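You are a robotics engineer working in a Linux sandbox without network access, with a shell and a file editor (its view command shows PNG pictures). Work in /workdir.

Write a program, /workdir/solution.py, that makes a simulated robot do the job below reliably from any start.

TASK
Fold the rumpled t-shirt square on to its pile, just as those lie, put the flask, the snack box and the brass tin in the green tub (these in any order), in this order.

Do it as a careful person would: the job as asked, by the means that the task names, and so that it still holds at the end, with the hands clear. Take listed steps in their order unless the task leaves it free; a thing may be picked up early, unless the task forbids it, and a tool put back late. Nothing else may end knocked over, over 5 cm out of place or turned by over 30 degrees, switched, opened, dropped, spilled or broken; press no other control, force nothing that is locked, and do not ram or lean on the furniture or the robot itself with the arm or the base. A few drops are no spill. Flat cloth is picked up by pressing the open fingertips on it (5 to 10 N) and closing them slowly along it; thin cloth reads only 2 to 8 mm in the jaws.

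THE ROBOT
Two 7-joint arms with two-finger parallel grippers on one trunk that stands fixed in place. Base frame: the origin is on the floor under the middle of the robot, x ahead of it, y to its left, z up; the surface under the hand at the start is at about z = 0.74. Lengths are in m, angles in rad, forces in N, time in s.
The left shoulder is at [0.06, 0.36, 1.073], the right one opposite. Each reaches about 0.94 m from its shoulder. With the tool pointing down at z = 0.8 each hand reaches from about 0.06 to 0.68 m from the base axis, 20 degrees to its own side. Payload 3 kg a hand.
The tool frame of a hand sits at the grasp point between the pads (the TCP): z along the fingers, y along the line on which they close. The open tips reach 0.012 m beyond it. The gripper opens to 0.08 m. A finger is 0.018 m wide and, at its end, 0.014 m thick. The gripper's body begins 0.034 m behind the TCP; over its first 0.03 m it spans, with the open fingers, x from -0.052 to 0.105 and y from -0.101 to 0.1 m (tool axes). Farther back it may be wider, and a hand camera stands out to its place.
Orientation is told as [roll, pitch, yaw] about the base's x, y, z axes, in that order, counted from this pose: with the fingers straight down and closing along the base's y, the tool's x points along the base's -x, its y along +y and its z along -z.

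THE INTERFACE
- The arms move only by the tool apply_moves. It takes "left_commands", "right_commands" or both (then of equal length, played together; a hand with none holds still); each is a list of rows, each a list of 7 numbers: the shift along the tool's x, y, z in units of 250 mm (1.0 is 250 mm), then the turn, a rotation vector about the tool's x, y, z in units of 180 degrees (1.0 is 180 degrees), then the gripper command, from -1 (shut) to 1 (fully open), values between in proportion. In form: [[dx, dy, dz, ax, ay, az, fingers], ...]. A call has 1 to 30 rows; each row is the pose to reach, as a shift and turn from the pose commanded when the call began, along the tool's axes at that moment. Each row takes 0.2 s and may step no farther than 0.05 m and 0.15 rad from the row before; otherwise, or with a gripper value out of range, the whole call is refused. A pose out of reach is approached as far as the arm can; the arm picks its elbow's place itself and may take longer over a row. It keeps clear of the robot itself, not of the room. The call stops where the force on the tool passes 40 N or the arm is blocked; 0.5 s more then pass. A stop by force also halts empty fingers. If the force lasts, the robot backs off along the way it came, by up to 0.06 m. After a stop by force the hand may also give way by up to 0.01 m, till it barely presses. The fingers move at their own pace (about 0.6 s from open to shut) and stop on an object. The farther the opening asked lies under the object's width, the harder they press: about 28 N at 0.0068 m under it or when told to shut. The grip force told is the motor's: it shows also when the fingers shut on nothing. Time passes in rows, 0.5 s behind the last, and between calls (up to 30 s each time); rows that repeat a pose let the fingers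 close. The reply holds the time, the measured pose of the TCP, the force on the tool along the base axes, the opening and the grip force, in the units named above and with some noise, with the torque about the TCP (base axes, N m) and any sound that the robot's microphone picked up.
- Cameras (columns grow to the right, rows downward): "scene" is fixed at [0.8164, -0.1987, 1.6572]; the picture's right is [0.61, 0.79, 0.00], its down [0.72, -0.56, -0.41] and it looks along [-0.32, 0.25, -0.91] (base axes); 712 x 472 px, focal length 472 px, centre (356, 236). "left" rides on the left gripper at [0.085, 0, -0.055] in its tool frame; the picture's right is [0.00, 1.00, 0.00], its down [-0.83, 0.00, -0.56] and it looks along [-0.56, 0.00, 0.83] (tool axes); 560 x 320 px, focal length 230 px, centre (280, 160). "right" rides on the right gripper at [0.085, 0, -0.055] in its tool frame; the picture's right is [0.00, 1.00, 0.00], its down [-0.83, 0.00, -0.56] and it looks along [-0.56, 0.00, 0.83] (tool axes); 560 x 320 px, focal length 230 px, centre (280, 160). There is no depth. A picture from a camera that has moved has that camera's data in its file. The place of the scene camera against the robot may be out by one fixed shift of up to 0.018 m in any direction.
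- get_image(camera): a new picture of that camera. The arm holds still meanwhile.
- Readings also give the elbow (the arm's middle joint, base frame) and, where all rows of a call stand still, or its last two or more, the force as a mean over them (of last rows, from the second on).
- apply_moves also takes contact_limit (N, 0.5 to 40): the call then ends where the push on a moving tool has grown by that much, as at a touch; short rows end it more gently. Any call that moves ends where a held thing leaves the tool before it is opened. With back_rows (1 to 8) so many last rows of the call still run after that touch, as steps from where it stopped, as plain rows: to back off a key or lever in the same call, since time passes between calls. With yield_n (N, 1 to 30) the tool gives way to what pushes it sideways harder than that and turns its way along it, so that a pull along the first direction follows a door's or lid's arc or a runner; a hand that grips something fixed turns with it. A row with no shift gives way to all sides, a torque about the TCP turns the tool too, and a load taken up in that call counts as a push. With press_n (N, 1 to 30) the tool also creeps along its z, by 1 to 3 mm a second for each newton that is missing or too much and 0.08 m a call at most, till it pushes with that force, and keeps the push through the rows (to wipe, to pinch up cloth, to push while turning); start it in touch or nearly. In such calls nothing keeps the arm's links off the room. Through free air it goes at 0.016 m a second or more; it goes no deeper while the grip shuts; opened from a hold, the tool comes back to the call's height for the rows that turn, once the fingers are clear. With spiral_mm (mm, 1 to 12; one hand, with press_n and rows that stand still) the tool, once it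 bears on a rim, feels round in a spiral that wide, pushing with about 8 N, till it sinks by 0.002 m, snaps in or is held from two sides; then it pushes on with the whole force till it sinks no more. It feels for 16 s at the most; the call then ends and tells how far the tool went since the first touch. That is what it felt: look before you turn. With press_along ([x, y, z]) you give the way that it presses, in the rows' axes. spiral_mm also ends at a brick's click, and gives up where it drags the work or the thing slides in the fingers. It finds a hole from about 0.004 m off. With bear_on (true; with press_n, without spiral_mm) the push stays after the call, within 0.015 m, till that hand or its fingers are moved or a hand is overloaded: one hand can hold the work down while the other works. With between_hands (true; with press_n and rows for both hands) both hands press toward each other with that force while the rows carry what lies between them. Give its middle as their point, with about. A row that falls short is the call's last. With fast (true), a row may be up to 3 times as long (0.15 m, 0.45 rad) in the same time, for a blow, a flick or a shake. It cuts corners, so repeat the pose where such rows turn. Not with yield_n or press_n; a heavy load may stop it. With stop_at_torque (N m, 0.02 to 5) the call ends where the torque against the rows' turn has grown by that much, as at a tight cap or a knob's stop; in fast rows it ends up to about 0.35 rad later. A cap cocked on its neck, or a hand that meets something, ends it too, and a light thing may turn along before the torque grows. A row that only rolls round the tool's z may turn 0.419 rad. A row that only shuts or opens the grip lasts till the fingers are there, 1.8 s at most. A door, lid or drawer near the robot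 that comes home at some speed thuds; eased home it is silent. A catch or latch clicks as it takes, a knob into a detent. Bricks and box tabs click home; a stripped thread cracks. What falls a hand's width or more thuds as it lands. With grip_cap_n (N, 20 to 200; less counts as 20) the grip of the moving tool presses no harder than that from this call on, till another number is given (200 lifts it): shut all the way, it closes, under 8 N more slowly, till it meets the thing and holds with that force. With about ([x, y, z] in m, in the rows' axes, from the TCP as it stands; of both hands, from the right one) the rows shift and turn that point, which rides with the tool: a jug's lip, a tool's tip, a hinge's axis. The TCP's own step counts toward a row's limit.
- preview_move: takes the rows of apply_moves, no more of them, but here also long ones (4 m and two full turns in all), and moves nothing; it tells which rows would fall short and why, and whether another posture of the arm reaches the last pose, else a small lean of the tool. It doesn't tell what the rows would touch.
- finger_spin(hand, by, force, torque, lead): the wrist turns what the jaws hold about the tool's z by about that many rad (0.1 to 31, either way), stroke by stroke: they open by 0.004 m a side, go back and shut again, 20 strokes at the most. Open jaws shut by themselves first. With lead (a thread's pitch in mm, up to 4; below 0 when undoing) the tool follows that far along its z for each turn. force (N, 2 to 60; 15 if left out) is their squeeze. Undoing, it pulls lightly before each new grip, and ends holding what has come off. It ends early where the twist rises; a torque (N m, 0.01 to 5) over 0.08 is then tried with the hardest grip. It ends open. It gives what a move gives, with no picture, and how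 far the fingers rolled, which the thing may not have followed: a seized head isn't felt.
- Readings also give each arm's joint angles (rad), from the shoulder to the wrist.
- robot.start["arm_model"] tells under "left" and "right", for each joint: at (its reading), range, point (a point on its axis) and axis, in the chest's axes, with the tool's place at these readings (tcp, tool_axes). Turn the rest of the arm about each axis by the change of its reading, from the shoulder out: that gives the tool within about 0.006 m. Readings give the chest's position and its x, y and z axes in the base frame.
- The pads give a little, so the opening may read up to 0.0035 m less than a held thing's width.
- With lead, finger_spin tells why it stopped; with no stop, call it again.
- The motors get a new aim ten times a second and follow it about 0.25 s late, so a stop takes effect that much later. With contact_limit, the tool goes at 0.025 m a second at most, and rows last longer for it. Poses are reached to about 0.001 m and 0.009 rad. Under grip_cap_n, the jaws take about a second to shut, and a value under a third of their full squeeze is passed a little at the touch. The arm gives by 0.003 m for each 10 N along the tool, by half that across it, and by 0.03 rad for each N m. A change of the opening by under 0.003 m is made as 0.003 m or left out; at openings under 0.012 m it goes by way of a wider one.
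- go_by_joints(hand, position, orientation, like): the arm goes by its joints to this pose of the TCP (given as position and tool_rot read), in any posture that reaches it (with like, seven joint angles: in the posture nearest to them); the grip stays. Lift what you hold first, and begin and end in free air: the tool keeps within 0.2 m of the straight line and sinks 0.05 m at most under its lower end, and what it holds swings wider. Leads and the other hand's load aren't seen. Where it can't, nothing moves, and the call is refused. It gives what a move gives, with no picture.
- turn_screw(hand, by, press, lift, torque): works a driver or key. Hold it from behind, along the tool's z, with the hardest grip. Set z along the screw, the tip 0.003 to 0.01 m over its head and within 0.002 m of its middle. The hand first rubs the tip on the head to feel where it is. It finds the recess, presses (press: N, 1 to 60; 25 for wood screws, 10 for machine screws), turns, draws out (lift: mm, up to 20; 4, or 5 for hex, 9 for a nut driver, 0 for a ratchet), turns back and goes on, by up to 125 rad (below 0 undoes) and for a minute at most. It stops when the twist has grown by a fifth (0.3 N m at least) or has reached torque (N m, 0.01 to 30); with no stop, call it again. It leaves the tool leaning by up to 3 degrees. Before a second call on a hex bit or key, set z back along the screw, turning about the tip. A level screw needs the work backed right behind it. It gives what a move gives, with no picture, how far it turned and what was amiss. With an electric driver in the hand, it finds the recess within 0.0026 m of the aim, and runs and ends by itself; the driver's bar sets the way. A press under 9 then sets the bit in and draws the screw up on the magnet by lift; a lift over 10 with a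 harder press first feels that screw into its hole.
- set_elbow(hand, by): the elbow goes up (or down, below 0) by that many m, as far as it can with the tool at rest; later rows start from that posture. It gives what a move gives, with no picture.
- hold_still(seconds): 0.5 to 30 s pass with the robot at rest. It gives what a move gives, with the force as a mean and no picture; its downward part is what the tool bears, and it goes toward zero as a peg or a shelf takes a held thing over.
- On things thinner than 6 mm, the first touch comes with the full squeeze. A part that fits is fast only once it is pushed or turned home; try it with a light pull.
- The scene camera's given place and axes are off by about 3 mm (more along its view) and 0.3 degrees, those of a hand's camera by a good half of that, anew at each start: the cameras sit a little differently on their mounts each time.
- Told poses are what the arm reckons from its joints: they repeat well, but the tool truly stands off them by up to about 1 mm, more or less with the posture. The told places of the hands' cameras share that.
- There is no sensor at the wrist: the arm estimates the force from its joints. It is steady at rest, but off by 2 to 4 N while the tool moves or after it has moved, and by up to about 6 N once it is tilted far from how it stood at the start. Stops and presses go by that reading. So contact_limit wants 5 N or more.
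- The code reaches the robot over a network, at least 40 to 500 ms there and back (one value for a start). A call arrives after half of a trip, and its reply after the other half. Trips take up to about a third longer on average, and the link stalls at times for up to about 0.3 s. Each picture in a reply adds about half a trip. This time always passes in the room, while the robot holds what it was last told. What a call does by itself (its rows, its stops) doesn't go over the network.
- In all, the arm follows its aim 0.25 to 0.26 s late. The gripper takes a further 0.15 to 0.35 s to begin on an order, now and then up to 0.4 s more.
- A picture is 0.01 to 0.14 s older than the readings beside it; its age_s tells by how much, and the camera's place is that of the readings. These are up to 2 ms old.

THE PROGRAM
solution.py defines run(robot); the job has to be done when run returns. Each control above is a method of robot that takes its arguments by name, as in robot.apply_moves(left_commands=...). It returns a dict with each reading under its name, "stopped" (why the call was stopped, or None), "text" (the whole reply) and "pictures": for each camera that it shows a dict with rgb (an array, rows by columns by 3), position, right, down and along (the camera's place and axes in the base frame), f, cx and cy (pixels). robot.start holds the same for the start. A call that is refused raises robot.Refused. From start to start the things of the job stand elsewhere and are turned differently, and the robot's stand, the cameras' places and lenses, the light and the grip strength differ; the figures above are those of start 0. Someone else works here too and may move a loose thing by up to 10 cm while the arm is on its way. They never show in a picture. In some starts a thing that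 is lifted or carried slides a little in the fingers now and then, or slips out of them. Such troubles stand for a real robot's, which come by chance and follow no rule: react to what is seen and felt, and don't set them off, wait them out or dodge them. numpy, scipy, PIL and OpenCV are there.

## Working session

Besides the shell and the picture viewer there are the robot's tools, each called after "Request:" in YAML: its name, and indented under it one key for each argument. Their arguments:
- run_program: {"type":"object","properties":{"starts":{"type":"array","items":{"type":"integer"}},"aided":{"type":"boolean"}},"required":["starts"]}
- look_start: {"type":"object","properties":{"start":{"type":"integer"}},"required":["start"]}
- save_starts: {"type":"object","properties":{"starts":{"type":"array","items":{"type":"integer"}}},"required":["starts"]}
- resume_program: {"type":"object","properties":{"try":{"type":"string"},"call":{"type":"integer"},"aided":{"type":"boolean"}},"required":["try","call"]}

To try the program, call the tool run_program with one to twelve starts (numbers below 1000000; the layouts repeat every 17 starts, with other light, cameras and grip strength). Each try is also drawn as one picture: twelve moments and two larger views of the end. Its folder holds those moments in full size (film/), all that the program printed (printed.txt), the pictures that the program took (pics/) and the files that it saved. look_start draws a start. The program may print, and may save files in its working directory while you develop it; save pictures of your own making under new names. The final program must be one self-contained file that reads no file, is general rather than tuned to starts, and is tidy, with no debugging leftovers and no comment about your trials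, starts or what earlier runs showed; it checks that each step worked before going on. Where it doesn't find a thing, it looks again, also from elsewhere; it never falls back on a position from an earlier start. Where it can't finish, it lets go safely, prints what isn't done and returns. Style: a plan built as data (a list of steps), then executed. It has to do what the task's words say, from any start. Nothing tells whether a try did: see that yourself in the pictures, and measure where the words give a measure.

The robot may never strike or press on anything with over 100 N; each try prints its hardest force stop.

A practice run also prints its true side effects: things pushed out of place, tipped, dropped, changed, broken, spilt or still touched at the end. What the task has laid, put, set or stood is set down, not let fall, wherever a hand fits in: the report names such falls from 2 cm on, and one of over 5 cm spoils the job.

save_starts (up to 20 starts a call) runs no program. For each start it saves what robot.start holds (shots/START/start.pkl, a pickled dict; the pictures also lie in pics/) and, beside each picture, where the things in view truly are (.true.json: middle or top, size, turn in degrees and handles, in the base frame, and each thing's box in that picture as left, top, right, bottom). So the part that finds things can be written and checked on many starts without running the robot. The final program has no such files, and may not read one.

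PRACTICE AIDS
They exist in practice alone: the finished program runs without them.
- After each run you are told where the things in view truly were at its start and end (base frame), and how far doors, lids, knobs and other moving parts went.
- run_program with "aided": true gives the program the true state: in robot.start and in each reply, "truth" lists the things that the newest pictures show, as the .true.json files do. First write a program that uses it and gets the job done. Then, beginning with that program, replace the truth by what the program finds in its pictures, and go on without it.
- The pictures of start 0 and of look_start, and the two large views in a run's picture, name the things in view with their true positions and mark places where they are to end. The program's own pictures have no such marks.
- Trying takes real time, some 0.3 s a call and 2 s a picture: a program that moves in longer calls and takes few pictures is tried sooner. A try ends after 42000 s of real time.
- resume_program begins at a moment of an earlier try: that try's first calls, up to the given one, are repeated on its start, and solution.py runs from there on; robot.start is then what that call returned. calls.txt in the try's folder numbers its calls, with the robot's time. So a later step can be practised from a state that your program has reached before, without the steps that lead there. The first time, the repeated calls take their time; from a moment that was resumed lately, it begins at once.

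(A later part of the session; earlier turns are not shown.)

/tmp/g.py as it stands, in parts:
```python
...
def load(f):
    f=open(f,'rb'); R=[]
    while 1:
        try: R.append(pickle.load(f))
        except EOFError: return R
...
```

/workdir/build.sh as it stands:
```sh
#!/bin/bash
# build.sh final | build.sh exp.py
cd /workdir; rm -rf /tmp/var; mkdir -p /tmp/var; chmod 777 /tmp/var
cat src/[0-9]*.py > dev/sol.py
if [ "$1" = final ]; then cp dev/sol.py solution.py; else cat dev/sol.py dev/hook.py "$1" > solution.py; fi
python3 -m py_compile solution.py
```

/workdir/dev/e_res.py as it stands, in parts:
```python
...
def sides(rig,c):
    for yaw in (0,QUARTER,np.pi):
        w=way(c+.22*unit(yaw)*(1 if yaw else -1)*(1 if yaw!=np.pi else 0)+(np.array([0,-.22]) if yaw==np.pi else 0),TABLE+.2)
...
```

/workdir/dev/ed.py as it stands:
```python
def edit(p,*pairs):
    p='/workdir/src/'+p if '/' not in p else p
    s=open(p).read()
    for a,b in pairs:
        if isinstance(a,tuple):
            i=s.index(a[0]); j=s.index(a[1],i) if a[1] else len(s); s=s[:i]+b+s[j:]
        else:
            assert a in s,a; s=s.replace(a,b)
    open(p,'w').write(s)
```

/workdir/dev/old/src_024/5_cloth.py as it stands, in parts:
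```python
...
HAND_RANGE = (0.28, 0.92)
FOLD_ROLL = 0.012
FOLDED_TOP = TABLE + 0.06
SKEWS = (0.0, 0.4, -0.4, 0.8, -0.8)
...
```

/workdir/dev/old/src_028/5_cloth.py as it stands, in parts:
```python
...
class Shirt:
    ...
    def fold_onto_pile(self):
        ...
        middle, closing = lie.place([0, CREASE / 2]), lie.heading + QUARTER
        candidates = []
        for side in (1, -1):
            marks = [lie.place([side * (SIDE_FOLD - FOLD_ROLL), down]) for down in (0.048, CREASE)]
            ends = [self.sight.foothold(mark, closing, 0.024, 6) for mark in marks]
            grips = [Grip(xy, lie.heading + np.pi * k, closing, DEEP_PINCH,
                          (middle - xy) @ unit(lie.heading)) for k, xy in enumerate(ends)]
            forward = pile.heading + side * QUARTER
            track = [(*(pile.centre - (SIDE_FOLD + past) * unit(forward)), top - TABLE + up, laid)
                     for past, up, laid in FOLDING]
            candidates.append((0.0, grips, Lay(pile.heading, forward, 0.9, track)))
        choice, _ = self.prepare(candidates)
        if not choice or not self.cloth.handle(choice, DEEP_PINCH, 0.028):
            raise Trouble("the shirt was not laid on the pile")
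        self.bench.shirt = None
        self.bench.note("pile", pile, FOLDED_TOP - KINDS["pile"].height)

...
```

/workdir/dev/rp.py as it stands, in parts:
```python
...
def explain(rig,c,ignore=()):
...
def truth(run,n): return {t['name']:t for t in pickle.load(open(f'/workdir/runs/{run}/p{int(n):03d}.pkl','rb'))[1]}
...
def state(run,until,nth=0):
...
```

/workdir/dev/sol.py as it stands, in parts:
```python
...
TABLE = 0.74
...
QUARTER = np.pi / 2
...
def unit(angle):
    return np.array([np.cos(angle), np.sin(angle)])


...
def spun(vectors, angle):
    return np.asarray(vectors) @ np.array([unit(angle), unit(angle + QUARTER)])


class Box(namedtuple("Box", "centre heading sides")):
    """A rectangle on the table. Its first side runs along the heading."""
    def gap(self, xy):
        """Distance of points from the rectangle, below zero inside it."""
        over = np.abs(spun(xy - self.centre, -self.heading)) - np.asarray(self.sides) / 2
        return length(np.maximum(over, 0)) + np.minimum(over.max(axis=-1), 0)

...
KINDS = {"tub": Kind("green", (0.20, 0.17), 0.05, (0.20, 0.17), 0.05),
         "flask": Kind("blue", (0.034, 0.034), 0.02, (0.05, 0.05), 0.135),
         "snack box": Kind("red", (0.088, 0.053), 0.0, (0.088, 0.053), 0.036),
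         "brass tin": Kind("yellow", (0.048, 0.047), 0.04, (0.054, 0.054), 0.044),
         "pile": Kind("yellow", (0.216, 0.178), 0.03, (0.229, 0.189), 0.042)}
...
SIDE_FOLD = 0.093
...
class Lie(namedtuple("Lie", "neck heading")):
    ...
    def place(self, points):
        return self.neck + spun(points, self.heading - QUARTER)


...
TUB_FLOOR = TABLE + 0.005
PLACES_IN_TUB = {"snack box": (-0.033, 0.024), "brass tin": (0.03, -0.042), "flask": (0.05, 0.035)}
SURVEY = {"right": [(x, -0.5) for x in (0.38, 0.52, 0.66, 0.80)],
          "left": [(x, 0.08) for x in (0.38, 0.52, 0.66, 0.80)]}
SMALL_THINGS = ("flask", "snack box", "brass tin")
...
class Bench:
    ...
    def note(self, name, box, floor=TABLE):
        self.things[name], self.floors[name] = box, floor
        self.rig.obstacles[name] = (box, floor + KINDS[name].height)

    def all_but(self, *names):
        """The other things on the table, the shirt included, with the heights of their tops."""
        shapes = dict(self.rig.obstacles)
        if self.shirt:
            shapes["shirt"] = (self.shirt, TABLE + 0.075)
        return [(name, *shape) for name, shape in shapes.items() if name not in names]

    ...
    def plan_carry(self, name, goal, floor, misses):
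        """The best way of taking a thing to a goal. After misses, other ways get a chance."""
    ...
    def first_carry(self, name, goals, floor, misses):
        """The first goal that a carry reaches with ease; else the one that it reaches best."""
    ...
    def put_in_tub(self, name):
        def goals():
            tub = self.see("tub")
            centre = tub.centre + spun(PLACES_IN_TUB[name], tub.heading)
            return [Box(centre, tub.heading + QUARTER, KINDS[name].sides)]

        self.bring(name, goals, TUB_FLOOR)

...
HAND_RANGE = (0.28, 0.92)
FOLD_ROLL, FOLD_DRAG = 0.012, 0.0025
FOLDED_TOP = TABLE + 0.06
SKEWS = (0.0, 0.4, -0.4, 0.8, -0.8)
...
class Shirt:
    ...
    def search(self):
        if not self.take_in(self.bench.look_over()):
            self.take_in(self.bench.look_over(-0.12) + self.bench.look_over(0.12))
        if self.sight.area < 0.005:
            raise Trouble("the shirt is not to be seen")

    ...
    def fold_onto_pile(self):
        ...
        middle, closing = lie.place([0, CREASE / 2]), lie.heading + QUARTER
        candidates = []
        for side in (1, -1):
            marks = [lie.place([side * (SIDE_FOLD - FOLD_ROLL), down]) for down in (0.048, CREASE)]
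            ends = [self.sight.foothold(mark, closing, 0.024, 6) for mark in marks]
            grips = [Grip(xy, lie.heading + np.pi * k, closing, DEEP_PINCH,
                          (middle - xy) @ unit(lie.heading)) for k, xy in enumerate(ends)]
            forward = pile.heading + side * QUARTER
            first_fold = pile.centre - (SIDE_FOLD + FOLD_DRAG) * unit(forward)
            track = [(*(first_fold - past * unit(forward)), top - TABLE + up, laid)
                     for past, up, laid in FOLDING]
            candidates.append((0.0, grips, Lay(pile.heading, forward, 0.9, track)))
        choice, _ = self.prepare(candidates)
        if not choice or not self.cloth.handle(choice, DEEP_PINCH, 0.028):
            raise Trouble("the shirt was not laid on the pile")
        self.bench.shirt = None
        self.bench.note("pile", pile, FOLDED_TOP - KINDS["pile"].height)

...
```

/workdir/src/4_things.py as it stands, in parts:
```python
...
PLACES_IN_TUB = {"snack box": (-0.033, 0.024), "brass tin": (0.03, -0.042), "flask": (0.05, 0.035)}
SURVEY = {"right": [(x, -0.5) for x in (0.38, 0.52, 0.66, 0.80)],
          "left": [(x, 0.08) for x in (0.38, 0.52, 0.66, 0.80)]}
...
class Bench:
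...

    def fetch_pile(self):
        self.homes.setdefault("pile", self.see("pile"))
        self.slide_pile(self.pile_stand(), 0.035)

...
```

View /workdir/runs/030_start211/film.png

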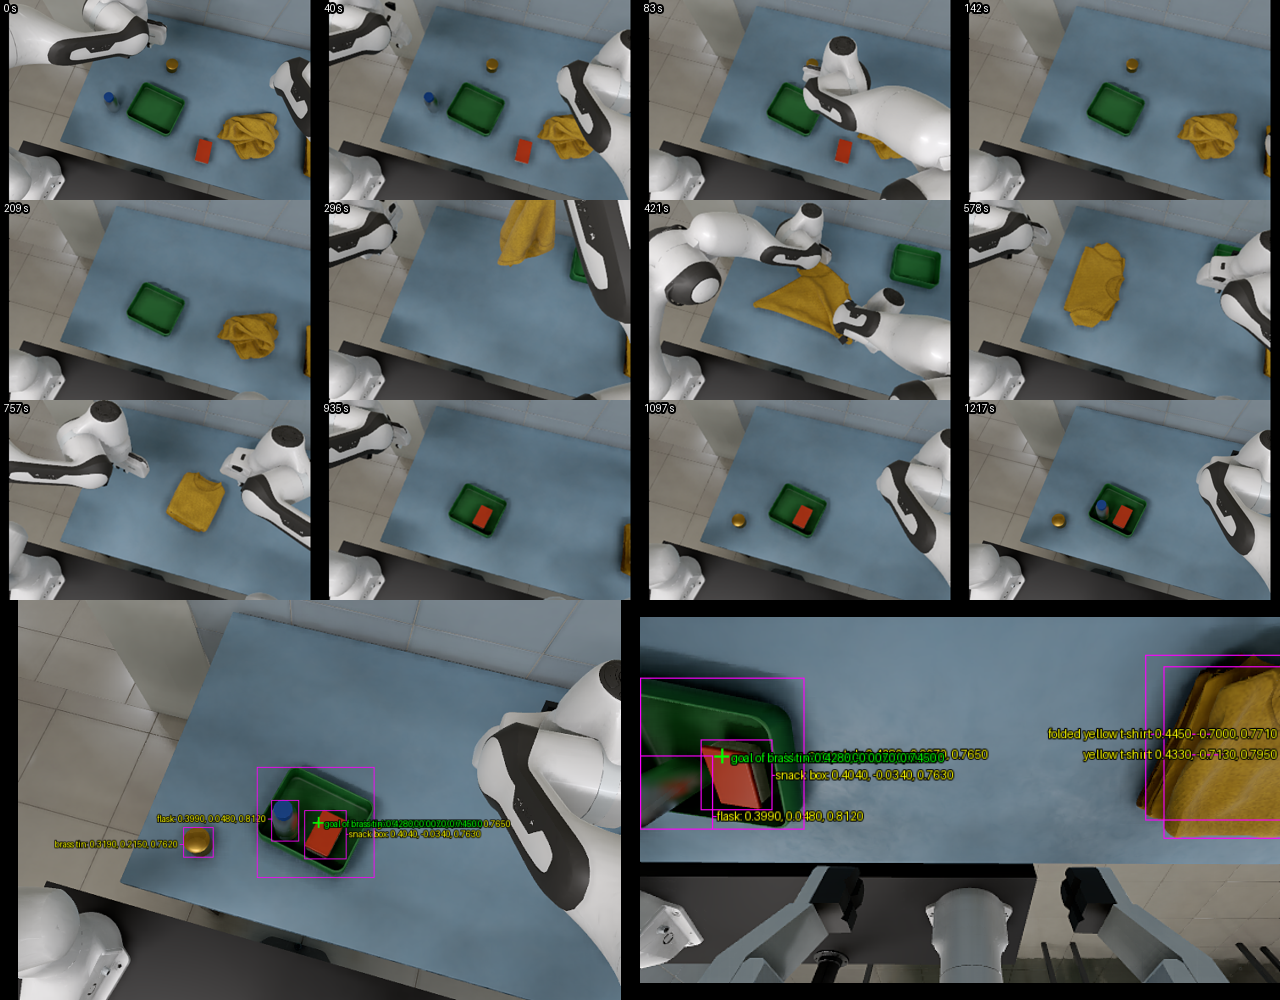

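```bash
cd /workdir; sed -n 554,612p runs/030_start211/log.txt | cut -c1-170
```

```text
  # see ('brass tin', [0.357, -0.981], np.float64(0.0))
  choice 0.0 {'left': [0.0, -0.43, -0.0]}
408 t=1001.7/2959 go_home<begin 16 |r 0.499 -0.339 1.030 F0 -0 0.5 w80.0 g0
409 t=1002.6/2959 take_posture<enter 1 |l 0.500 0.340 1.030 F1 -0 1.0 w80.0 g0
410 t=1005.3/2961 enter<begin 9 |l 0.484 -0.005 1.065 F0 -1 0.5 w80.0 g0
411 PIC p068 left look_down<see<g
  # see ('tub', [0.431, -0.005], np.float64(1.37))
  choice 2.2 {'right': [0.0, -0.5, -0.0]}
412 t=1010.2/2964 go_home<begin 9 |l 0.500 0.339 1.030 F1 0 0.6 w80.0 g0
413 t=1012.9/2965 swing_out<begin 9 |l 0.396 0.645 1.029 F1 -1 -0.4 w80.0 g0
414 t=1013.9/2966 take_posture<enter 1 |r 0.500 -0.340 1.030 F-1 0 0.3 w80.0 g0
415 t=1018.2/2968 enter<begin 18 |r 0.410 -0.981 0.866 F1 -0 0.7 w80.0 g0
416 PIC p069 right aim_again<carry<bring
417 t=1019.5/2969 aim_again<carry 1 |r 0.411 -0.982 0.865 F1 0 -0.1 w80.0 g0
418 t=1024.7/2971 carry<bring 4 |r 0.356 -0.982 0.768 F0 0 -1.0 w80.0 g0
419 t=1027.0/2972 carry<bring 1 |r 0.356 -0.982 0.768 F0 1 -1.0 w53.0 g41
420 t=1033.8/2978 carry<bring 30 |r 0.341 -0.460 0.793 F0 1 -1.6 w53.0 g41
421 t=1040.5/2982 carry<bring 30 |r 0.323 0.099 0.843 F1 -0 -0.3 w53.0 g41
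422 t=1042.9/2984 carry<bring 8 |r 0.321 0.214 0.793 F-0 1 -0.8 w52.9 g41
423 t=1045.2/2986 carry<bring 1 |r 0.320 0.215 0.767 F-0 -1 0.8 w52.9 g40 !! ['stopped in row 1 (right hand): the force on the tool changed by as much as was asked; the '
424 t=1046.6/2987 carry<bring 1 |r 0.320 0.215 0.767 F-0 -1 0.5 w67.9 g0
425 t=1048.1/2987 carry<bring 3 |r 0.371 0.230 0.865 F-1 0 -1.1 w67.9 g0
  choice 0.1 {'right': [0.0, -0.43, 0.0]}
426 t=1053.1/2990 go_home<begin 17 |r 0.499 -0.341 1.029 F1 -0 1.0 w67.9 g0
427 t=1054.4/2990 take_posture<enter 3 |r 0.499 -0.340 1.029 F-2 1 -0.8 w67.9 g0
428 t=1058.7/2992 enter<begin 14 |r 0.375 0.214 0.979 F-0 2 -1.0 w79.9 g0
429 PIC p070 right look_down<see<g
  # see ('brass tin', [0.32, 0.217], np.float64(0.01))
  choice 0.0 {'right': [0.0, -0.43, 0.0]}
430 t=1063.5/2995 go_home<begin 14 |r 0.499 -0.340 1.029 F1 1 0.5 w79.9 g0
431 t=1065.2/2995 take_posture<enter 1 |r 0.500 -0.341 1.029 F0 1 0.5 w79.9 g0
432 t=1067.7/2997 enter<begin 9 |r 0.485 -0.006 1.064 F-0 -1 -1.2 w79.9 g0
433 PIC p071 right look_down<see<g
  # see ('tub', [0.426, -0.005], np.float64(1.36))
  choice 0.2 {'right': [0.0, 0.0, 0.0]}
434 t=1072.2/3000 go_home<begin 9 |r 0.499 -0.341 1.029 F-0 0 -1.4 w79.9 g0
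435 t=1073.1/3001 take_posture<enter 1 |r 0.499 -0.341 1.029 F-0 0 -1.0 w79.9 g0
436 t=1077.3/3003 enter<begin 17 |r 0.320 0.216 0.879 F-1 0 0.2 w79.9 g0
437 PIC p072 right aim_again<carry<bring
438 t=1078.6/3004 aim_again<carry 1 |r 0.323 0.216 0.879 F-2 1 -0.5 w79.9 g0
439 t=1083.8/3006 carry<bring 4 |r 0.322 0.216 0.768 F-0 -1 1.4 w79.9 g0
440 t=1085.7/3007 carry<bring 1 |r 0.322 0.216 0.768 F-0 -1 1.1 w53.8 g41
441 t=1087.6/3008 carry<bring 6 |r 0.320 0.214 0.793 F1 1 -2.9 w53.8 g41
442 t=1089.8/3010 carry<bring 1 |r 0.320 0.215 0.768 F1 0 1.3 w53.8 g41 !! ['stopped in row 1 (right hand): the force on the tool changed by as much as was asked; the ']
443 t=1091.1/3010 carry<bring 1 |r 0.319 0.214 0.768 F1 1 0.4 w67.7 g0
444 t=1092.5/3011 carry<bring 3 |r 0.320 0.214 0.878 F0 1 0.7 w67.7 g0
  choice 0.1 {'right': [0.0, -0.43, 0.0]}
445 t=1096.9/3013 go_home<begin 17 |r 0.503 -0.339 1.030 F0 1 -0.6 w67.7 g0
446 t=1098.2/3014 take_posture<enter 3 |r 0.503 -0.339 1.031 F0 -0 -0.2 w67.7 g0
447 t=1101.9/3015 enter<begin 14 |r 0.374 0.216 0.979 F0 0 0.1 w79.7 g0
448 PIC p073 right look_down<see<g
  # see ('brass tin', [0.317, 0.217], np.float64(0.01))
  choice 0.0 {'right': [0.0, -0.43, 0.0]}
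449 t=1106.7/3018 go_home<begin 14 |r 0.504 -0.338 1.030 F-0 0 -0.5 w79.7 g0
450 t=1108.3/3018 take_posture<enter 1 |r 0.503 -0.339 1.030 F-1 1 -1.3 w79.7 g0
451 t=1111.0/3020 enter<begin 9 |r 0.481 -0.004 1.064 F-1 -0 0.2 w79.7 g0
452 PIC p074 right look_down<see<g
  # see ('tub', [0.426, -0.006], np.float64(1.36))
## TROUBLE no safe way to carry the brass tin
```

```bash
cd /workdir; sed -n 481,513p runs/030_start211/log.txt | cut -c1-150; cd dev; cat > /tmp/d.py <<'E'
import sys; sys.path.insert(0,'/workdir/dev')
from rp import *
rig,bench,sh=state('030_start211','TROUBLE')
print(bench.low,bench.high,{k:(b.centre.round(3).tolist(),round(b.heading,2)) for k,b in bench.things.items()})
T=truth('030_start211',74); print({k:v.get('middle') for k,v in T.items()})
bench.note('snack box',bench.things['snack box'],TUB_FLOOR); bench.shirt=None
tub=bench.things['tub']
goal=Box(tub.centre+spun(PLACES_IN_TUB['brass tin'],tub.heading),tub.heading+QUARTER,KINDS['brass tin'].sides)
c=bench.plan_carry('brass tin',goal,TUB_FLOOR,0); explain(rig,c,('brass tin','tub'))
E
python3 /tmp/d.py
```

```text
## STEP snack box
  choice 0.1 {'right': [1.57, -0.0, -0.43]}
352 t=867.7/2892 go_home<begin 9 |l 0.500 0.341 1.030 F1 -2 0.7 w80.0 g0
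353 t=869.2/2893 go_by_joints<take_posture J |r 0.500 -0.340 1.030 F1 0 0.1 w17.5 g0
354 t=873.1/2894 enter<begin 15 |r 0.485 -0.931 0.970 F0 1 -0.8 w80.0 g0
355 PIC p056 right look_down<see<g
  # see ('snack box', [0.485, -0.985], np.float64(1.57))
  choice 0.0 {'left': [0.0, -0.43, -0.0]}
356 t=877.5/2896 go_home<begin 15 |r 0.500 -0.339 1.030 F-1 0 -0.6 w80.0 g0
357 t=878.4/2897 take_posture<enter 1 |l 0.500 0.340 1.030 F2 -1 1.1 w80.0 g0
358 t=881.1/2898 enter<begin 9 |l 0.485 -0.006 1.064 F0 1 0.3 w80.0 g0
359 PIC p057 left look_down<see<g
  # see ('tub', [0.431, -0.006], np.float64(1.37))
  choice 0.5 {'right': [1.57, 0.0, 0.0]}
360 t=884.8/2900 go_home<begin 9 |l 0.500 0.338 1.030 F1 -0 -0.4 w80.0 g0
361 t=885.8/2900 take_posture<enter 1 |r 0.500 -0.340 1.030 F1 0 -1.6 w80.0 g0
362 t=890.1/2902 enter<begin 18 |r 0.485 -0.985 0.871 F-1 1 0.2 w80.0 g0
363 PIC p058 right aim_again<carry<bring
364 t=891.4/2903 aim_again<carry 1 |r 0.486 -0.986 0.871 F0 1 -0.2 w80.0 g0
365 t=896.4/2905 carry<bring 4 |r 0.485 -0.986 0.766 F1 1 -0.1 w80.0 g0
366 t=898.8/2906 carry<bring 1 |r 0.485 -0.986 0.766 F0 1 0.9 w53.0 g20
367 t=905.5/2911 carry<bring 30 |r 0.439 -0.471 0.791 F0 -1 -1.5 w53.0 g20
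368 t=911.4/2915 carry<bring 26 |r 0.400 -0.033 0.795 F1 0 -0.3 w53.0 g20
369 t=913.5/2916 carry<bring 1 |r 0.400 -0.033 0.771 F1 -0 -0.5 w53.0 g20 !! ['stopped in row 1 (right hand): the force on the tool changed by as much
370 t=914.6/2917 carry<bring 1 |r 0.400 -0.033 0.771 F1 -0 -0.1 w67.0 g0
371 t=916.0/2918 carry<bring 3 |r 0.401 -0.033 0.876 F1 1 0.0 w67.0 g0
  choice 0.0 {'left': [0.0, -0.43, -0.0]}
372 t=919.8/2919 go_home<begin 11 |r 0.501 -0.339 1.029 F-1 1 0.4 w67.0 g0
373 t=921.4/2920 take_posture<enter 1 |l 0.500 0.340 1.030 F1 -1 0.2 w80.0 g0
374 t=924.2/2921 enter<begin 10 |l 0.454 -0.033 0.976 F1 0 0.5 w80.0 g0
375 PIC p059 left look_down<see<g
  # see ('snack box', [0.405, -0.033], np.float64(-3.33))
## STEP brass tin
[ 0.2   -1.045] [0.92 0.35] {'tub': ([0.426, -0.006], 1.36), 'flask': ([0.713, -0.734], -1.57), 'snack box': ([0.405, -0.033], -3.33), 'brass tin': ([0.317, 0.217], 0.01), 'pile': ([0.44, -0.715], 0.03)}
{'yellow t-shirt': None, 'flask': None, 'school basket': None, 'snack box': None, 'brass tin': None, 'green tub': None, 'folded yellow t-shirt': None}
  cost 12.0
    left 11.6 at 20/33 [ 0.47  0.01  0.77 -3.35 -0.15  0.03  0.  ] miss 0 margin j4 0.91 elbow 2.13 jump 0.06 obst 11.6 pinch [ 0.32  0.22  0.77 -3.43 -0.14  0.04]
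    gap 0.143 [26, 4, 4] [[0.49, 0.01, 0.97, -3.35, -0.15, 0.03, 0.07]]
```

```bash
cd /workdir; cat src/2_sight.py; python3 - <<'E'
import json,glob
f=glob.glob('shots/0/pics/*scene*.true.json') or glob.glob('shots/0/**/*.true.json',recursive=True)
d=json.load(open(f[0]))
for t in (d if isinstance(d,list) else d.get('things',d)): print(str(t)[:330])
E
```

```text
# ---------------------------------------------------------------------------------------------
# Finding the table and the rigid things.
# ---------------------------------------------------------------------------------------------

COLOURS = {"yellow": (27, 60, 0.48), "green": (95, 160, 0.3), "red": (-12, 21, 0.52),
           "blue": (211, 240, 0.47), "table": (172, 228, 0.1)}
ROWS_ABOVE_FINGERS = 210
TABLE_DEPTH = 0.72

# patch: length and width of the coloured top; coloured: how far down the colour reaches
Kind = namedtuple("Kind", "colour patch coloured sides height")
KINDS = {"tub": Kind("green", (0.20, 0.17), 0.05, (0.20, 0.17), 0.05),
         "flask": Kind("blue", (0.034, 0.034), 0.02, (0.05, 0.05), 0.135),
         "snack box": Kind("red", (0.088, 0.053), 0.0, (0.088, 0.053), 0.036),
         "brass tin": Kind("yellow", (0.048, 0.047), 0.04, (0.054, 0.054), 0.044),
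         "pile": Kind("yellow", (0.216, 0.178), 0.03, (0.229, 0.189), 0.042)}


def colour_mask(picture, colour):
    low, high, saturation = COLOURS[colour]
    smooth = cv2.GaussianBlur(np.ascontiguousarray(picture["rgb"]), (0, 0), 0.7)
    hsv = cv2.cvtColor(smooth, cv2.COLOR_RGB2HSV_FULL)
    hue = (hsv[..., 0] * (360 / 256) - low) % 360
    return (hue <= high - low) & (hsv[..., 1] > 255 * saturation) & (hsv[..., 2] > 14)


def on_plane(picture, pixels, z):
    """Where the pixels' rays meet a level plane."""
    across = (pixels[:, :1] + 0.5 - picture["cx"]) / picture["f"]
    below = (pixels[:, 1:] + 0.5 - picture["cy"]) / picture["f"]
    rays = across * picture["right"] + below * picture["down"] + np.array(picture["along"])
    eye = np.array(picture["position"])
    return eye[:2] + rays[:, :2] * (z - eye[2]) / np.minimum(rays[:, 2:], -1e-3)


def in_picture(picture, xy, z):
    """Column and row at which the points show."""
    rays = np.concatenate([xy, np.full(xy.shape[:-1] + (1,), z)], axis=-1) - picture["position"]
    scale = picture["f"] / np.maximum(rays @ picture["along"], 1e-3)
    return (picture["cx"] - 0.5 + scale * (rays @ picture["right"]),
            picture["cy"] - 0.5 + scale * (rays @ picture["down"]))


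def whole_blobs(picture, colour, rows=ROWS_ABOVE_FINGERS):
    """Outlines of the patches of a colour that the picture's edges do not cut."""
    mask = colour_mask(picture, colour)[:rows].astype(np.uint8)
    mask = cv2.morphologyEx(mask, cv2.MORPH_OPEN, np.ones((3, 3), np.uint8))
    mask = cv2.morphologyEx(mask, cv2.MORPH_CLOSE, np.ones((3, 3), np.uint8))
    outlines = cv2.findContours(mask, cv2.RETR_EXTERNAL, cv2.CHAIN_APPROX_NONE)[0]
    return [outline[:, 0] for outline in outlines if len(outline) > 16 and outline.min() > 0
            and (outline[:, 0].max(axis=0) < np.array(mask.shape[::-1]) - 1).all()]


def top_face(picture, outline, top, depth):
    """The least rectangle round the top of an upright thing whose outline includes its sides."""
    eye = np.array(picture["position"])
    angles = np.arange(720) * np.pi / 360
    reach = ((on_plane(picture, outline, top) - eye[:2]) @ unit(angles)).max(axis=0)
    reach = np.where(reach > 0, reach, reach * (1 + depth / (eye[2] - top))).reshape(4, -1)
    sides = reach[:2] + reach[2:]
    k = np.argmin(sides.prod(axis=0))
    shift = (reach[:2, k] - reach[2:, k]) / 2
    centre = eye[:2] + shift[0] * unit(angles[k]) + shift[1] * unit(angles[k] + QUARTER)
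    heading = angles[k] + QUARTER * (sides[1, k] > sides[0, k])
    return Box(centre, wrap(heading, np.pi), np.sort(sides[:, k])[::-1])


def find_thing(pictures, name, floor=TABLE, rows=ROWS_ABOVE_FINGERS):
    """The best match for a rigid thing in the pictures, or None."""
    kind, matches = KINDS[name], []
    top = floor + kind.height
    for picture in pictures:
        eye = np.array(picture["position"])
        for outline in whole_blobs(picture, kind.colour, rows):
            box = top_face(picture, outline, top, kind.coloured)
            error = np.abs(box.sides / kind.patch - 1).max()
            slant = length(box.centre - eye[:2]) / (eye[2] - top)
            bare_pile = name == "pile" and floor == TABLE
            if bare_pile:
                area = cv2.contourArea(on_plane(picture, outline, top).astype(np.float32))
                error += 3 * max(0, 0.92 - area / box.sides.prod())
            if error < (0.2 if bare_pile else 0.45) and slant < 1.5:
                matches.append((error + 0.3 * slant, len(matches), box._replace(sides=kind.sides)))
    return min(matches)[2] if matches else None


def find_fallen_flask(pictures):
    """The shoulder of a flask that lies on its side, headed toward its cap, or None."""
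    z, matches = TABLE + 0.03, []
    headings = np.arange(120) * np.pi / 60
    strips = np.dstack(np.meshgrid(np.linspace(-0.11, -0.04, 8), [-0.033, -0.018, 0.018, 0.033]))
    for picture in pictures:
        warmth = np.log((picture["rgb"][..., 0] + 1.0) / (picture["rgb"][..., 2] + 1.0))
        for colour in ("red", "yellow", "green"):
            warmth[colour_mask(picture, colour)] = np.median(warmth)
        for outline in whole_blobs(picture, "blue"):
            cap, sides, _ = cv2.minAreaRect(on_plane(picture, outline, z).astype(np.float32))
            slant = length(cap - np.array(picture["position"][:2])) / (picture["position"][2] - z)
            if min(sides) < 0.036 and 0.026 < max(sides) < 0.045 and slant < 0.7:
                u, v = in_picture(picture, cap + np.array([spun(strips, h) for h in headings]), z)
                shades = ndimage.map_coordinates(warmth, [v, u], order=1, mode="nearest").mean(2)
                body = np.abs(shades[:, [1, 2]] - shades[:, [0, 3]]).min(axis=1)
                heading = headings[body.argmax()]
                if body.max() > 0.1:
                    shoulder = Box(cap - 0.02 * unit(heading), heading, KINDS["flask"].sides)
                    matches.append((slant, len(matches), shoulder))
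    return min(matches)[2] if matches else None


class Map:
    """The table as seen from straight above, put together from pictures."""

    def __init__(self, pictures, low, high, cell, z=TABLE + 0.003):
        self.low, self.cell = np.array(low, float), cell
        self.shape = tuple(np.round((np.array(high) - low) / cell).astype(int))
        self.points = self.low + cell * np.stack(np.indices(self.shape), axis=-1)
        self.seen = np.zeros(self.shape, bool)
        self.views = []
        nearest = np.full(self.shape, np.inf)
        for picture in pictures:
            u, v = in_picture(picture, self.points, z)
            distance = length(self.points - picture["position"][:2])
            better = (distance < nearest) & (v > 0) & (v < ROWS_ABOVE_FINGERS) \
                & (u > 0) & (u < picture["rgb"].shape[1] - 1)
            nearest[better] = distance[better]
            self.seen |= better
            self.views.append((picture, u.astype(np.float32), v.astype(np.float32), better))

    def layer(self, values_of):
        layer = np.zeros(self.shape, np.float32)
        for picture, u, v, where in self.views:
            values = values_of(picture).astype(np.float32)
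            layer[where] = cv2.remap(values, u, v, cv2.INTER_LINEAR)[where]
        return layer

    def coloured(self, colour):
        return self.layer(lambda picture: colour_mask(picture, colour)) > 0.5

    def cells(self, xy):
        return (np.asarray(xy) - self.low) / self.cell

    def sample(self, layer, xy):
        return ndimage.map_coordinates(layer.astype(np.float32), self.cells(xy).T, order=1)

    def filled(self, polygon):
        image = np.zeros(self.shape, np.uint8)
        if len(polygon) > 2:
            corners = np.round(16 * self.cells(polygon)[:, ::-1]).astype(np.int32)
            cv2.fillPoly(image, [corners], 1, shift=4)
        return image.view(bool)


def find_table(pictures):
    """The table's low and high corner, from its near, left and right edges."""
    plan = Map(pictures, (0.1, -1.3), (0.9, 0.8), 0.005, TABLE)
    labels, _ = ndimage.label(ndimage.binary_opening(plan.coloured("table"), iterations=3))
    top = (labels > 0) & (np.bincount(labels.ravel())[labels] * plan.cell ** 2 > 0.03)
    if not top.any():
        return None
    near = np.percentile(top.argmax(axis=0)[top.any(axis=0)], 30)
    rows = top[top.any(axis=1)]
    right = np.percentile(rows.argmax(axis=1), 30)
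    left = top.shape[1] - 1 - np.percentile(rows[:, ::-1].argmax(axis=1), 30)
    low, high = plan.low + plan.cell * np.array([[near, right], [near, left]])
    return low, high + [TABLE_DEPTH, 0]
{'name': 'yellow t-shirt', 'centre': [0.65, -0.335, 0.766], 'corners': [[0.712, -0.239, 0.748], [0.552, -0.271, 0.745], [0.568, -0.394, 0.771], [0.721, -0.45, 0.747]], 'top_z': 0.813, 'own_corners': [[0.665, -0.347, 0.741], [0.648, -0.282, 0.741], [0.637, -0.241, 0.745], [0.693, -0.424, 0.741]], 'lies_open': 0.24, 'neck': [0.681
{'name': 'flask', 'centre': [0.537, 0.175, 0.807], 'size': [0.05, 0.05, 0.135], 'yaw': 142.0, 'tilt': 0, 'foot_top_z': [0.74, 0.875], 'box': [398, 180, 427, 226]}
{'name': 'school basket', 'top': [0.685, 0.001, 0.745], 'size': [0.162, 0.192], 'yaw': -160.0}
{'name': 'snack box', 'centre': [0.515, 0.029, 0.758], 'size': [0.053, 0.088, 0.036], 'yaw': 6.0, 'tilt': 0, 'foot_top_z': [0.74, 0.776], 'box': [325, 219, 373, 265]}
{'name': 'brass tin', 'centre': [0.657, 0.203, 0.762], 'size': [0.054, 0.054, 0.044], 'yaw': 45.0, 'tilt': 0, 'foot_top_z': [0.74, 0.784], 'box': [444, 230, 473, 261]}
{'name': 'green tub', 'centre': [0.685, 0.001, 0.765], 'size': [0.17, 0.2, 0.05], 'yaw': -160.0, 'tilt': 0, 'foot_top_z': [0.74, 0.79], 'box': [329, 251, 453, 381]}
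```

```bash
cd /workdir; python3 - <<'E'
import sys; sys.path.insert(0,'dev')
from ed import edit
edit('src/5_cloth.py',
 ("FOLD_ROLL, FOLD_DRAG = 0.012, 0.0025\n","FOLD_ROLL = 0.012\n"),
 ("""            first_fold = pile.centre - (SIDE_FOLD + FOLD_DRAG) * unit(forward)
            track = [(*(first_fold - past * unit(forward)), top - TABLE + up, laid)
""","""            track = [(*(pile.centre - (SIDE_FOLD + past) * unit(forward)), top - TABLE + up, laid)
"""))
edit('src/4_things.py',
 ("""PLACES_IN_TUB = {"snack box": (-0.033, 0.024), "brass tin": (0.03, -0.042), "flask": (0.05, 0.035)}
""","""# along and across the tub; a later place is taken where a neighbour crowds the first
PLACES_IN_TUB = {"snack box": [(-0.035, 0.027)],
                 "brass tin": [(0.035, -0.044), (0.041, -0.049), (0.041, 0.04)],
                 "flask": [(0.05, 0.035), (0.055, 0.043), (0.05, -0.04), (-0.045, -0.047)]}
"""),
 ("""            centre = tub.centre + spun(PLACES_IN_TUB[name], tub.heading)
            return [Box(centre, tub.heading + QUARTER, KINDS[name].sides)]
""","""            centres = tub.centre + spun(PLACES_IN_TUB[name], tub.heading)
            places = [Box(centre, tub.heading + QUARTER, KINDS[name].sides) for centre in centres]
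            others = [box for other, box, _ in self.all_but(name) if other in SMALL_THINGS]
            return [place for place in places
                    if all(box.gap(place.centre) > place.sides[1] / 2 + 0.003 for box in others)]
"""))
E
cat src/[0-9]*.py > dev/sol.py; cat > /tmp/d.py <<'E'
import sys; sys.path.insert(0,'/workdir/dev')
from rp import *
rig,bench,sh=state('030_start211','TROUBLE')
bench.shirt=None; tub=bench.things['tub']; bench.see=lambda n:bench.things[n]
tin0=bench.things['brass tin']; fl0=bench.things['flask']
def bring(name,goals,floor):
    g,c=bench.first_carry(name,goals(),floor,0)
    print('   ',name,len(goals()),None if g is None else spun(g.centre-tub.centre,-tub.heading).round(3),'%.1f'%c.cost,end='')
    if g is not None: bench.note(name,g,floor)
bench.bring=bring
for d in [(0,0),(.005,-.005),(.01,-.01),(0,-.015),(.015,-.015),(.02,0),(.02,-.02),(0,-.03),(.03,0)]:
    bench.note('brass tin',tin0); bench.note('flask',fl0._replace(centre=np.array([.6,-.45])))
    bench.note('snack box',Box(tub.centre+spun(np.add(PLACES_IN_TUB['snack box'][0],d),tub.heading),tub.heading+QUARTER,KINDS['snack box'].sides),TUB_FLOOR)
    print(d,end=''); bench.put_in_tub('brass tin'); bench.put_in_tub('flask'); print()
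E
python3 /tmp/d.py
```

```text
(0, 0)    brass tin 3 [ 0.035 -0.044] 0.2    flask 3 [0.05  0.035] 0.0
(0.005, -0.005)    brass tin 3 [ 0.035 -0.044] 1.3    flask 2 [0.05  0.035] 0.0
(0.01, -0.01)    brass tin 3 [ 0.041 -0.049] 1.3    flask 2 [0.05  0.035] 0.0
(0, -0.015)    brass tin 3 [ 0.041 -0.049] 5.4    flask 2 [0.05  0.035] 0.0
(0.015, -0.015)    brass tin 3 [ 0.041 -0.049] 7.3    flask 2 [0.05  0.035] 0.0
(0.02, 0)    brass tin 2 [ 0.035 -0.044] 0.2    flask 3 [0.05  0.035] 0.0
(0.02, -0.02)    brass tin 1 [ 0.041 -0.049] 13.6    flask 2 [0.05  0.035] 0.0
(0, -0.03)    brass tin 3 [ 0.041 -0.049] 19.3    flask 2 [0.05  0.035] 0.0
(0.03, 0)    brass tin 2 [ 0.035 -0.044] 0.2    flask 3 [0.05  0.035] 0.0
```

```bash
cd /workdir; python3 - <<'E'
import sys; sys.path.insert(0,'dev')
from ed import edit
edit('src/4_things.py',
 (("# along and across the tub;","SURVEY ="),"""# along and across the tub; a second place is taken where a neighbour crowds the first
PLACES_IN_TUB = {"snack box": [(-0.035, 0.027)], "brass tin": [(0.035, -0.044), (0.041, -0.049)],
                 "flask": [(0.05, 0.035), (0.055, 0.043)]}
"""),
 (("            places = [Box(centre, tub.heading + QUARTER","    def fetch_pile"),"""            return [Box(centre, tub.heading + QUARTER, KINDS[name].sides) for centre in centres]

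        self.bring(name, goals, TUB_FLOOR, tolerance=0.015)

"""))
E
sed -n '/def put_in_tub/,/def fetch_pile/p' src/4_things.py; cat dev/k_things.py dev/k_end.py; python3 - <<'E'
# how far from the goal were things seen in the tub so far?
import re,glob,sys,numpy as np
sys.path.insert(0,'dev'); from sol import spun
old={"snack box": (-0.033, 0.024), "brass tin": (0.03, -0.042), "flask": (0.05, 0.035)}
E={k:[] for k in old}
for f in glob.glob('runs/02[4-9]*/log.txt')+glob.glob('runs/030*/log.txt'):
    step=tub=None; last=None
    for l in open(f):
        if l.startswith('## STEP'):
            if step in old and last is not None: E[step].append(last)
            step=l[8:].strip(); last=None
        m=re.search(r"# see \('([a-z ]+)', (\[.*\]), np.float64\((.*)\)\)",l)
        if m and m[1]=='tub': tub=np.array(eval(m[2])),float(m[3])
        if m and m[1]==step and tub: last=spun(np.array(eval(m[2]))-tub[0],-tub[1])-old[step]
for k,v in E.items(): v=np.array(v); print(k,len(v),np.sort(np.hypot(*v.T)*1000).round().astype(int).tolist())
E
```

```text
    def put_in_tub(self, name):
        def goals():
            tub = self.see("tub")
            centres = tub.centre + spun(PLACES_IN_TUB[name], tub.heading)
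            return [Box(centre, tub.heading + QUARTER, KINDS[name].sides) for centre in centres]

        self.bring(name, goals, TUB_FLOOR, tolerance=0.015)

    def fetch_pile(self):
from kin import *
import kin,io,contextlib
for n in map(int,sys.argv[1:]):
    r=Kin(n); t=time.time(); rig=Rig(r); bench=Bench(rig); sh=Shirt(rig,bench); home=dict(r.th); o=io.StringIO()
    with contextlib.redirect_stdout(o):
      try:
        bench.survey(); sh.take_in(bench.overview); bench.clear_room(); print('PARKED',{k[-3:]:b.centre.round(2).tolist() for k,b in r.th.items() if k!='pile'})
        r.cloth=[]; bench.shirt=None
        bench.slide_pile(PILE_STAND,.025); bench.slide_pile(bench.homes['pile'].centre,.015); bench.put_tub_back()
        for k in('snack box','brass tin','flask'): bench.put_in_tub(k)
      except Trouble as e: print('TROUBLE',e)
    print(n,' '.join(o.getvalue().replace('bring','').replace('clear_room','p').replace('put_tub_back','p').split()),'t=%.0f cpu %.0f'%(r.t,time.time()-t))
from kin import *
import kin,io,contextlib
for n in map(int,sys.argv[1:]):
    r=Kin(n); t=time.time(); rig=Rig(r); bench=Bench(rig); sh=Shirt(rig,bench); o=io.StringIO()
    with contextlib.redirect_stdout(o):
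      try:
        bench.survey(); sh.take_in(bench.overview); bench.clear_room(); o.truncate(0); o.seek(0); near=bench.low[0]; t0=r.t
        for h,d in((np.pi,.22),(0,.19)):
            r.cloth=polys(Lie([max(.35,near+.01)+d,.08*(near>.38),h,0,9])); bench.shirt=Box(np.array([.6,0]),0,(.4,.4)); sh.look(); f,c=sh.sight.fit(); cw=sh.fold_sides(f); print(cw and round(np.degrees(cw)))
        st=Box(np.array([max(.57,near+.22),.05]),cw or 0,(.42,.186)); r.cloth=[st.rim()]; bench.shirt=st
        bench.slide_pile(PILE_STAND,.035); sh.look(); sh.fold_onto_pile(sh.sight.extent(),st.centre+.2*unit(st.heading))
      except Trouble as e: print('TROUBLE',e)
    print(n,' '.join(o.getvalue().replace('spread_by_','').replace('fold_','').replace('True','').replace('<module>','P').split()),'t=%.0f cpu %.0f'%(r.t-t0,time.time()-t))
snack box 54 [1, 1, 1, 1, 1, 1, 1, 1, 2, 2, 2, 2, 2, 2, 2, 2, 2, 2, 2, 2, 3, 3, 3, 3, 3, 3, 3, 3, 3, 3, 3, 3, 3, 3, 4, 4, 4, 4, 4, 4, 4, 4, 4, 4, 5, 5, 6, 6, 6, 8, 510, 517, 633, 662]
brass tin 48 [0, 1, 1, 1, 1, 1, 1, 1, 1, 1, 1, 2, 2, 2, 2, 2, 2, 2, 2, 2, 2, 2, 2, 2, 2, 2, 2, 3, 3, 3, 3, 3, 3, 3, 3, 3, 3, 4, 4, 4, 5, 11, 255, 392, 484, 873, 912, 918]
flask 54 [0, 0, 1, 1, 1, 1, 1, 1, 1, 1, 1, 1, 1, 1, 1, 1, 2, 2, 2, 2, 2, 2, 2, 2, 2, 2, 2, 2, 2, 2, 2, 2, 2, 2, 2, 3, 3, 3, 3, 3, 3, 3, 3, 3, 4, 4, 4, 5, 5, 6, 9, 562, 835, 956]
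```

```bash
cd /workdir; python3 - <<'E'
import re,glob,sys,numpy as np
sys.path.insert(0,'dev'); from sol import spun
old={"snack box": (-0.033, 0.024), "brass tin": (0.03, -0.042), "flask": (0.05, 0.035)}
for f in sorted(glob.glob('runs/02[4-9]*/log.txt')+glob.glob('runs/030*/log.txt')):
    step=tub=None; last=None; tr=''
    for l in open(f):
        if l.startswith('## STEP'):
            if step in old and last is not None and np.hypot(*last)>.05: print(f,step,tr)
            step=l[8:].strip(); last=None; tr=''
        if l.startswith(('## TROUBLE','## CRASH')) or 'REFUSED' in l: tr+=l.strip()[:110]
        m=re.search(r"# see \('([a-z ]+)', (\[.*\]), np.float64\((.*)\)\)",l)
        if m and m[1]=='tub': tub=np.array(eval(m[2])),float(m[3])
        if m and m[1]==step and tub: last=spun(np.array(eval(m[2]))-tub[0],-tub[1])-old[step]
E
./build.sh dev/e_full.py
```

```text
runs/024_start137/log.txt brass tin ## TROUBLE the brass tin did not get to its place
runs/024_start142/log.txt brass tin ## TROUBLE the brass tin did not get to its place
runs/024_start146/log.txt brass tin ## TROUBLE no safe way to carry the brass tin
runs/024_start152/log.txt snack box ## TROUBLE the snack box did not get to its place
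runs/024_start152/log.txt brass tin ## TROUBLE the brass tin is not to be seen
runs/024_start152/log.txt flask ## TROUBLE the flask is not to be seen
runs/025_start0/log.txt snack box ## TROUBLE no safe way to carry the snack box
runs/025_start1/log.txt snack box ## TROUBLE no safe way to carry the snack box
runs/025_start1/log.txt flask ## TROUBLE no safe way to carry the flask
runs/025_start16/log.txt snack box ## TROUBLE no safe way to carry the snack box
runs/026_start160/log.txt flask ## TROUBLE no safe way to carry the flask
runs/027_start175/log.txt brass tin ## TROUBLE the brass tin is not to be seen
runs/030_start211/log.txt brass tin ## TROUBLE no safe way to carry the brass tin
```

```bash
cd /workdir; for r in 026_start160 027_start175; do echo == $r; grep -nE "see \('(brass|flask)|## STEP|TROUBLE|left the tool|held thing" runs/$r/log.txt | cut -c1-130; done
```

```text
== 026_start160
1:## STEP survey
37:## STEP find
38:## STEP clear_room
45:  # see ('flask', [0.399, 0.18], np.float64(0.0))
55:42 t=94.7/308 carry<bring 27 |r 0.711 -0.719 0.873 F0 2 0.3 w39.8 g30 !! ['stopped in row 26 (right hand): the held thing left 
87:  # see ('flask', [0.722, -0.803], np.float64(4.87))
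94:75 t=172.4/543 carry<bring 18 |r 0.723 -0.803 0.872 F-1 1 -0.1 w0.0 g24 !! ['stopped in row 5 (right hand): the held thing left
116:  # see ('flask', [0.787, -0.82], np.float64(4.71))
131:105 t=247.9/750 carry<bring 30 |r 0.312 -0.227 0.855 F-1 1 0.8 w30.2 g0 !! ['stopped in row 4 (right hand): the held thing lef
194:  # see ('brass tin', [0.651, -0.011], np.float64(-0.79))
213:  # see ('brass tin', [0.264, -0.987], np.float64(-0.44))
251:  # see ('flask', [0.784, -0.821], np.float64(4.66))
252:## STEP spread_and_double
380:## STEP fetch_pile
415:## STEP fold_onto_pile
456:## STEP check_fold
464:## STEP put_pile_back
510:## STEP put_tub_back
535:## STEP snack box
559:427 t=1135.8/8311 carry<bring 30 |r 0.654 -0.616 0.791 F-0 2 0.1 w47.1 g0 !! ['stopped in row 4 (right hand): the held thing l
599:## STEP brass tin
605:  # see ('brass tin', [0.265, -0.986], np.float64(-0.66))
630:  # see ('brass tin', [0.483, 0.021], np.float64(0.0))
631:## STEP flask
646:  # see ('flask', [0.786, -0.823], np.float64(4.66))
653:## TROUBLE no safe way to carry the flask
654:## STEP go_home
== 027_start175
1:## STEP survey
38:## STEP find
39:## STEP clear_room
46:  # see ('flask', [0.333, 0.143], np.float64(1.57))
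66:  # see ('flask', [0.746, -0.679], np.float64(-1.57))
98:  # see ('brass tin', [0.732, -0.044], np.float64(-1.57))
116:  # see ('brass tin', [0.804, 0.428], np.float64(0.0))
141:## STEP spread_and_double
306:## STEP fetch_pile
341:## STEP fold_onto_pile
382:## STEP check_fold
390:## TROUBLE the shirt is not smooth
392:## STEP take_off_pile
429:## STEP put_pile_back
459:## STEP spread_and_double
849:## TROUBLE time limit
850:## STEP take_off_pile
852:## STEP put_pile_back
854:## STEP put_tub_back
855:## TROUBLE the shirt lies where the tub stood
856:## STEP snack box
903:655 t=1499.4/18396 carry<bring 30 |r 0.331 0.219 0.860 F-2 1 1.5 w35.0 g0 !! ['stopped in row 4 (right hand): the held thing l
945:## STEP brass tin
952:  # see ('brass tin', [0.804, 0.433], np.float64(0.0))
1008:## TROUBLE the brass tin is not to be seen
1009:## STEP flask
1015:  # see ('flask', [0.746, -0.68], np.float64(-1.57))
1040:  # see ('flask', [0.836, -0.401], np.float64(-3.14))
1041:## STEP go_home
```

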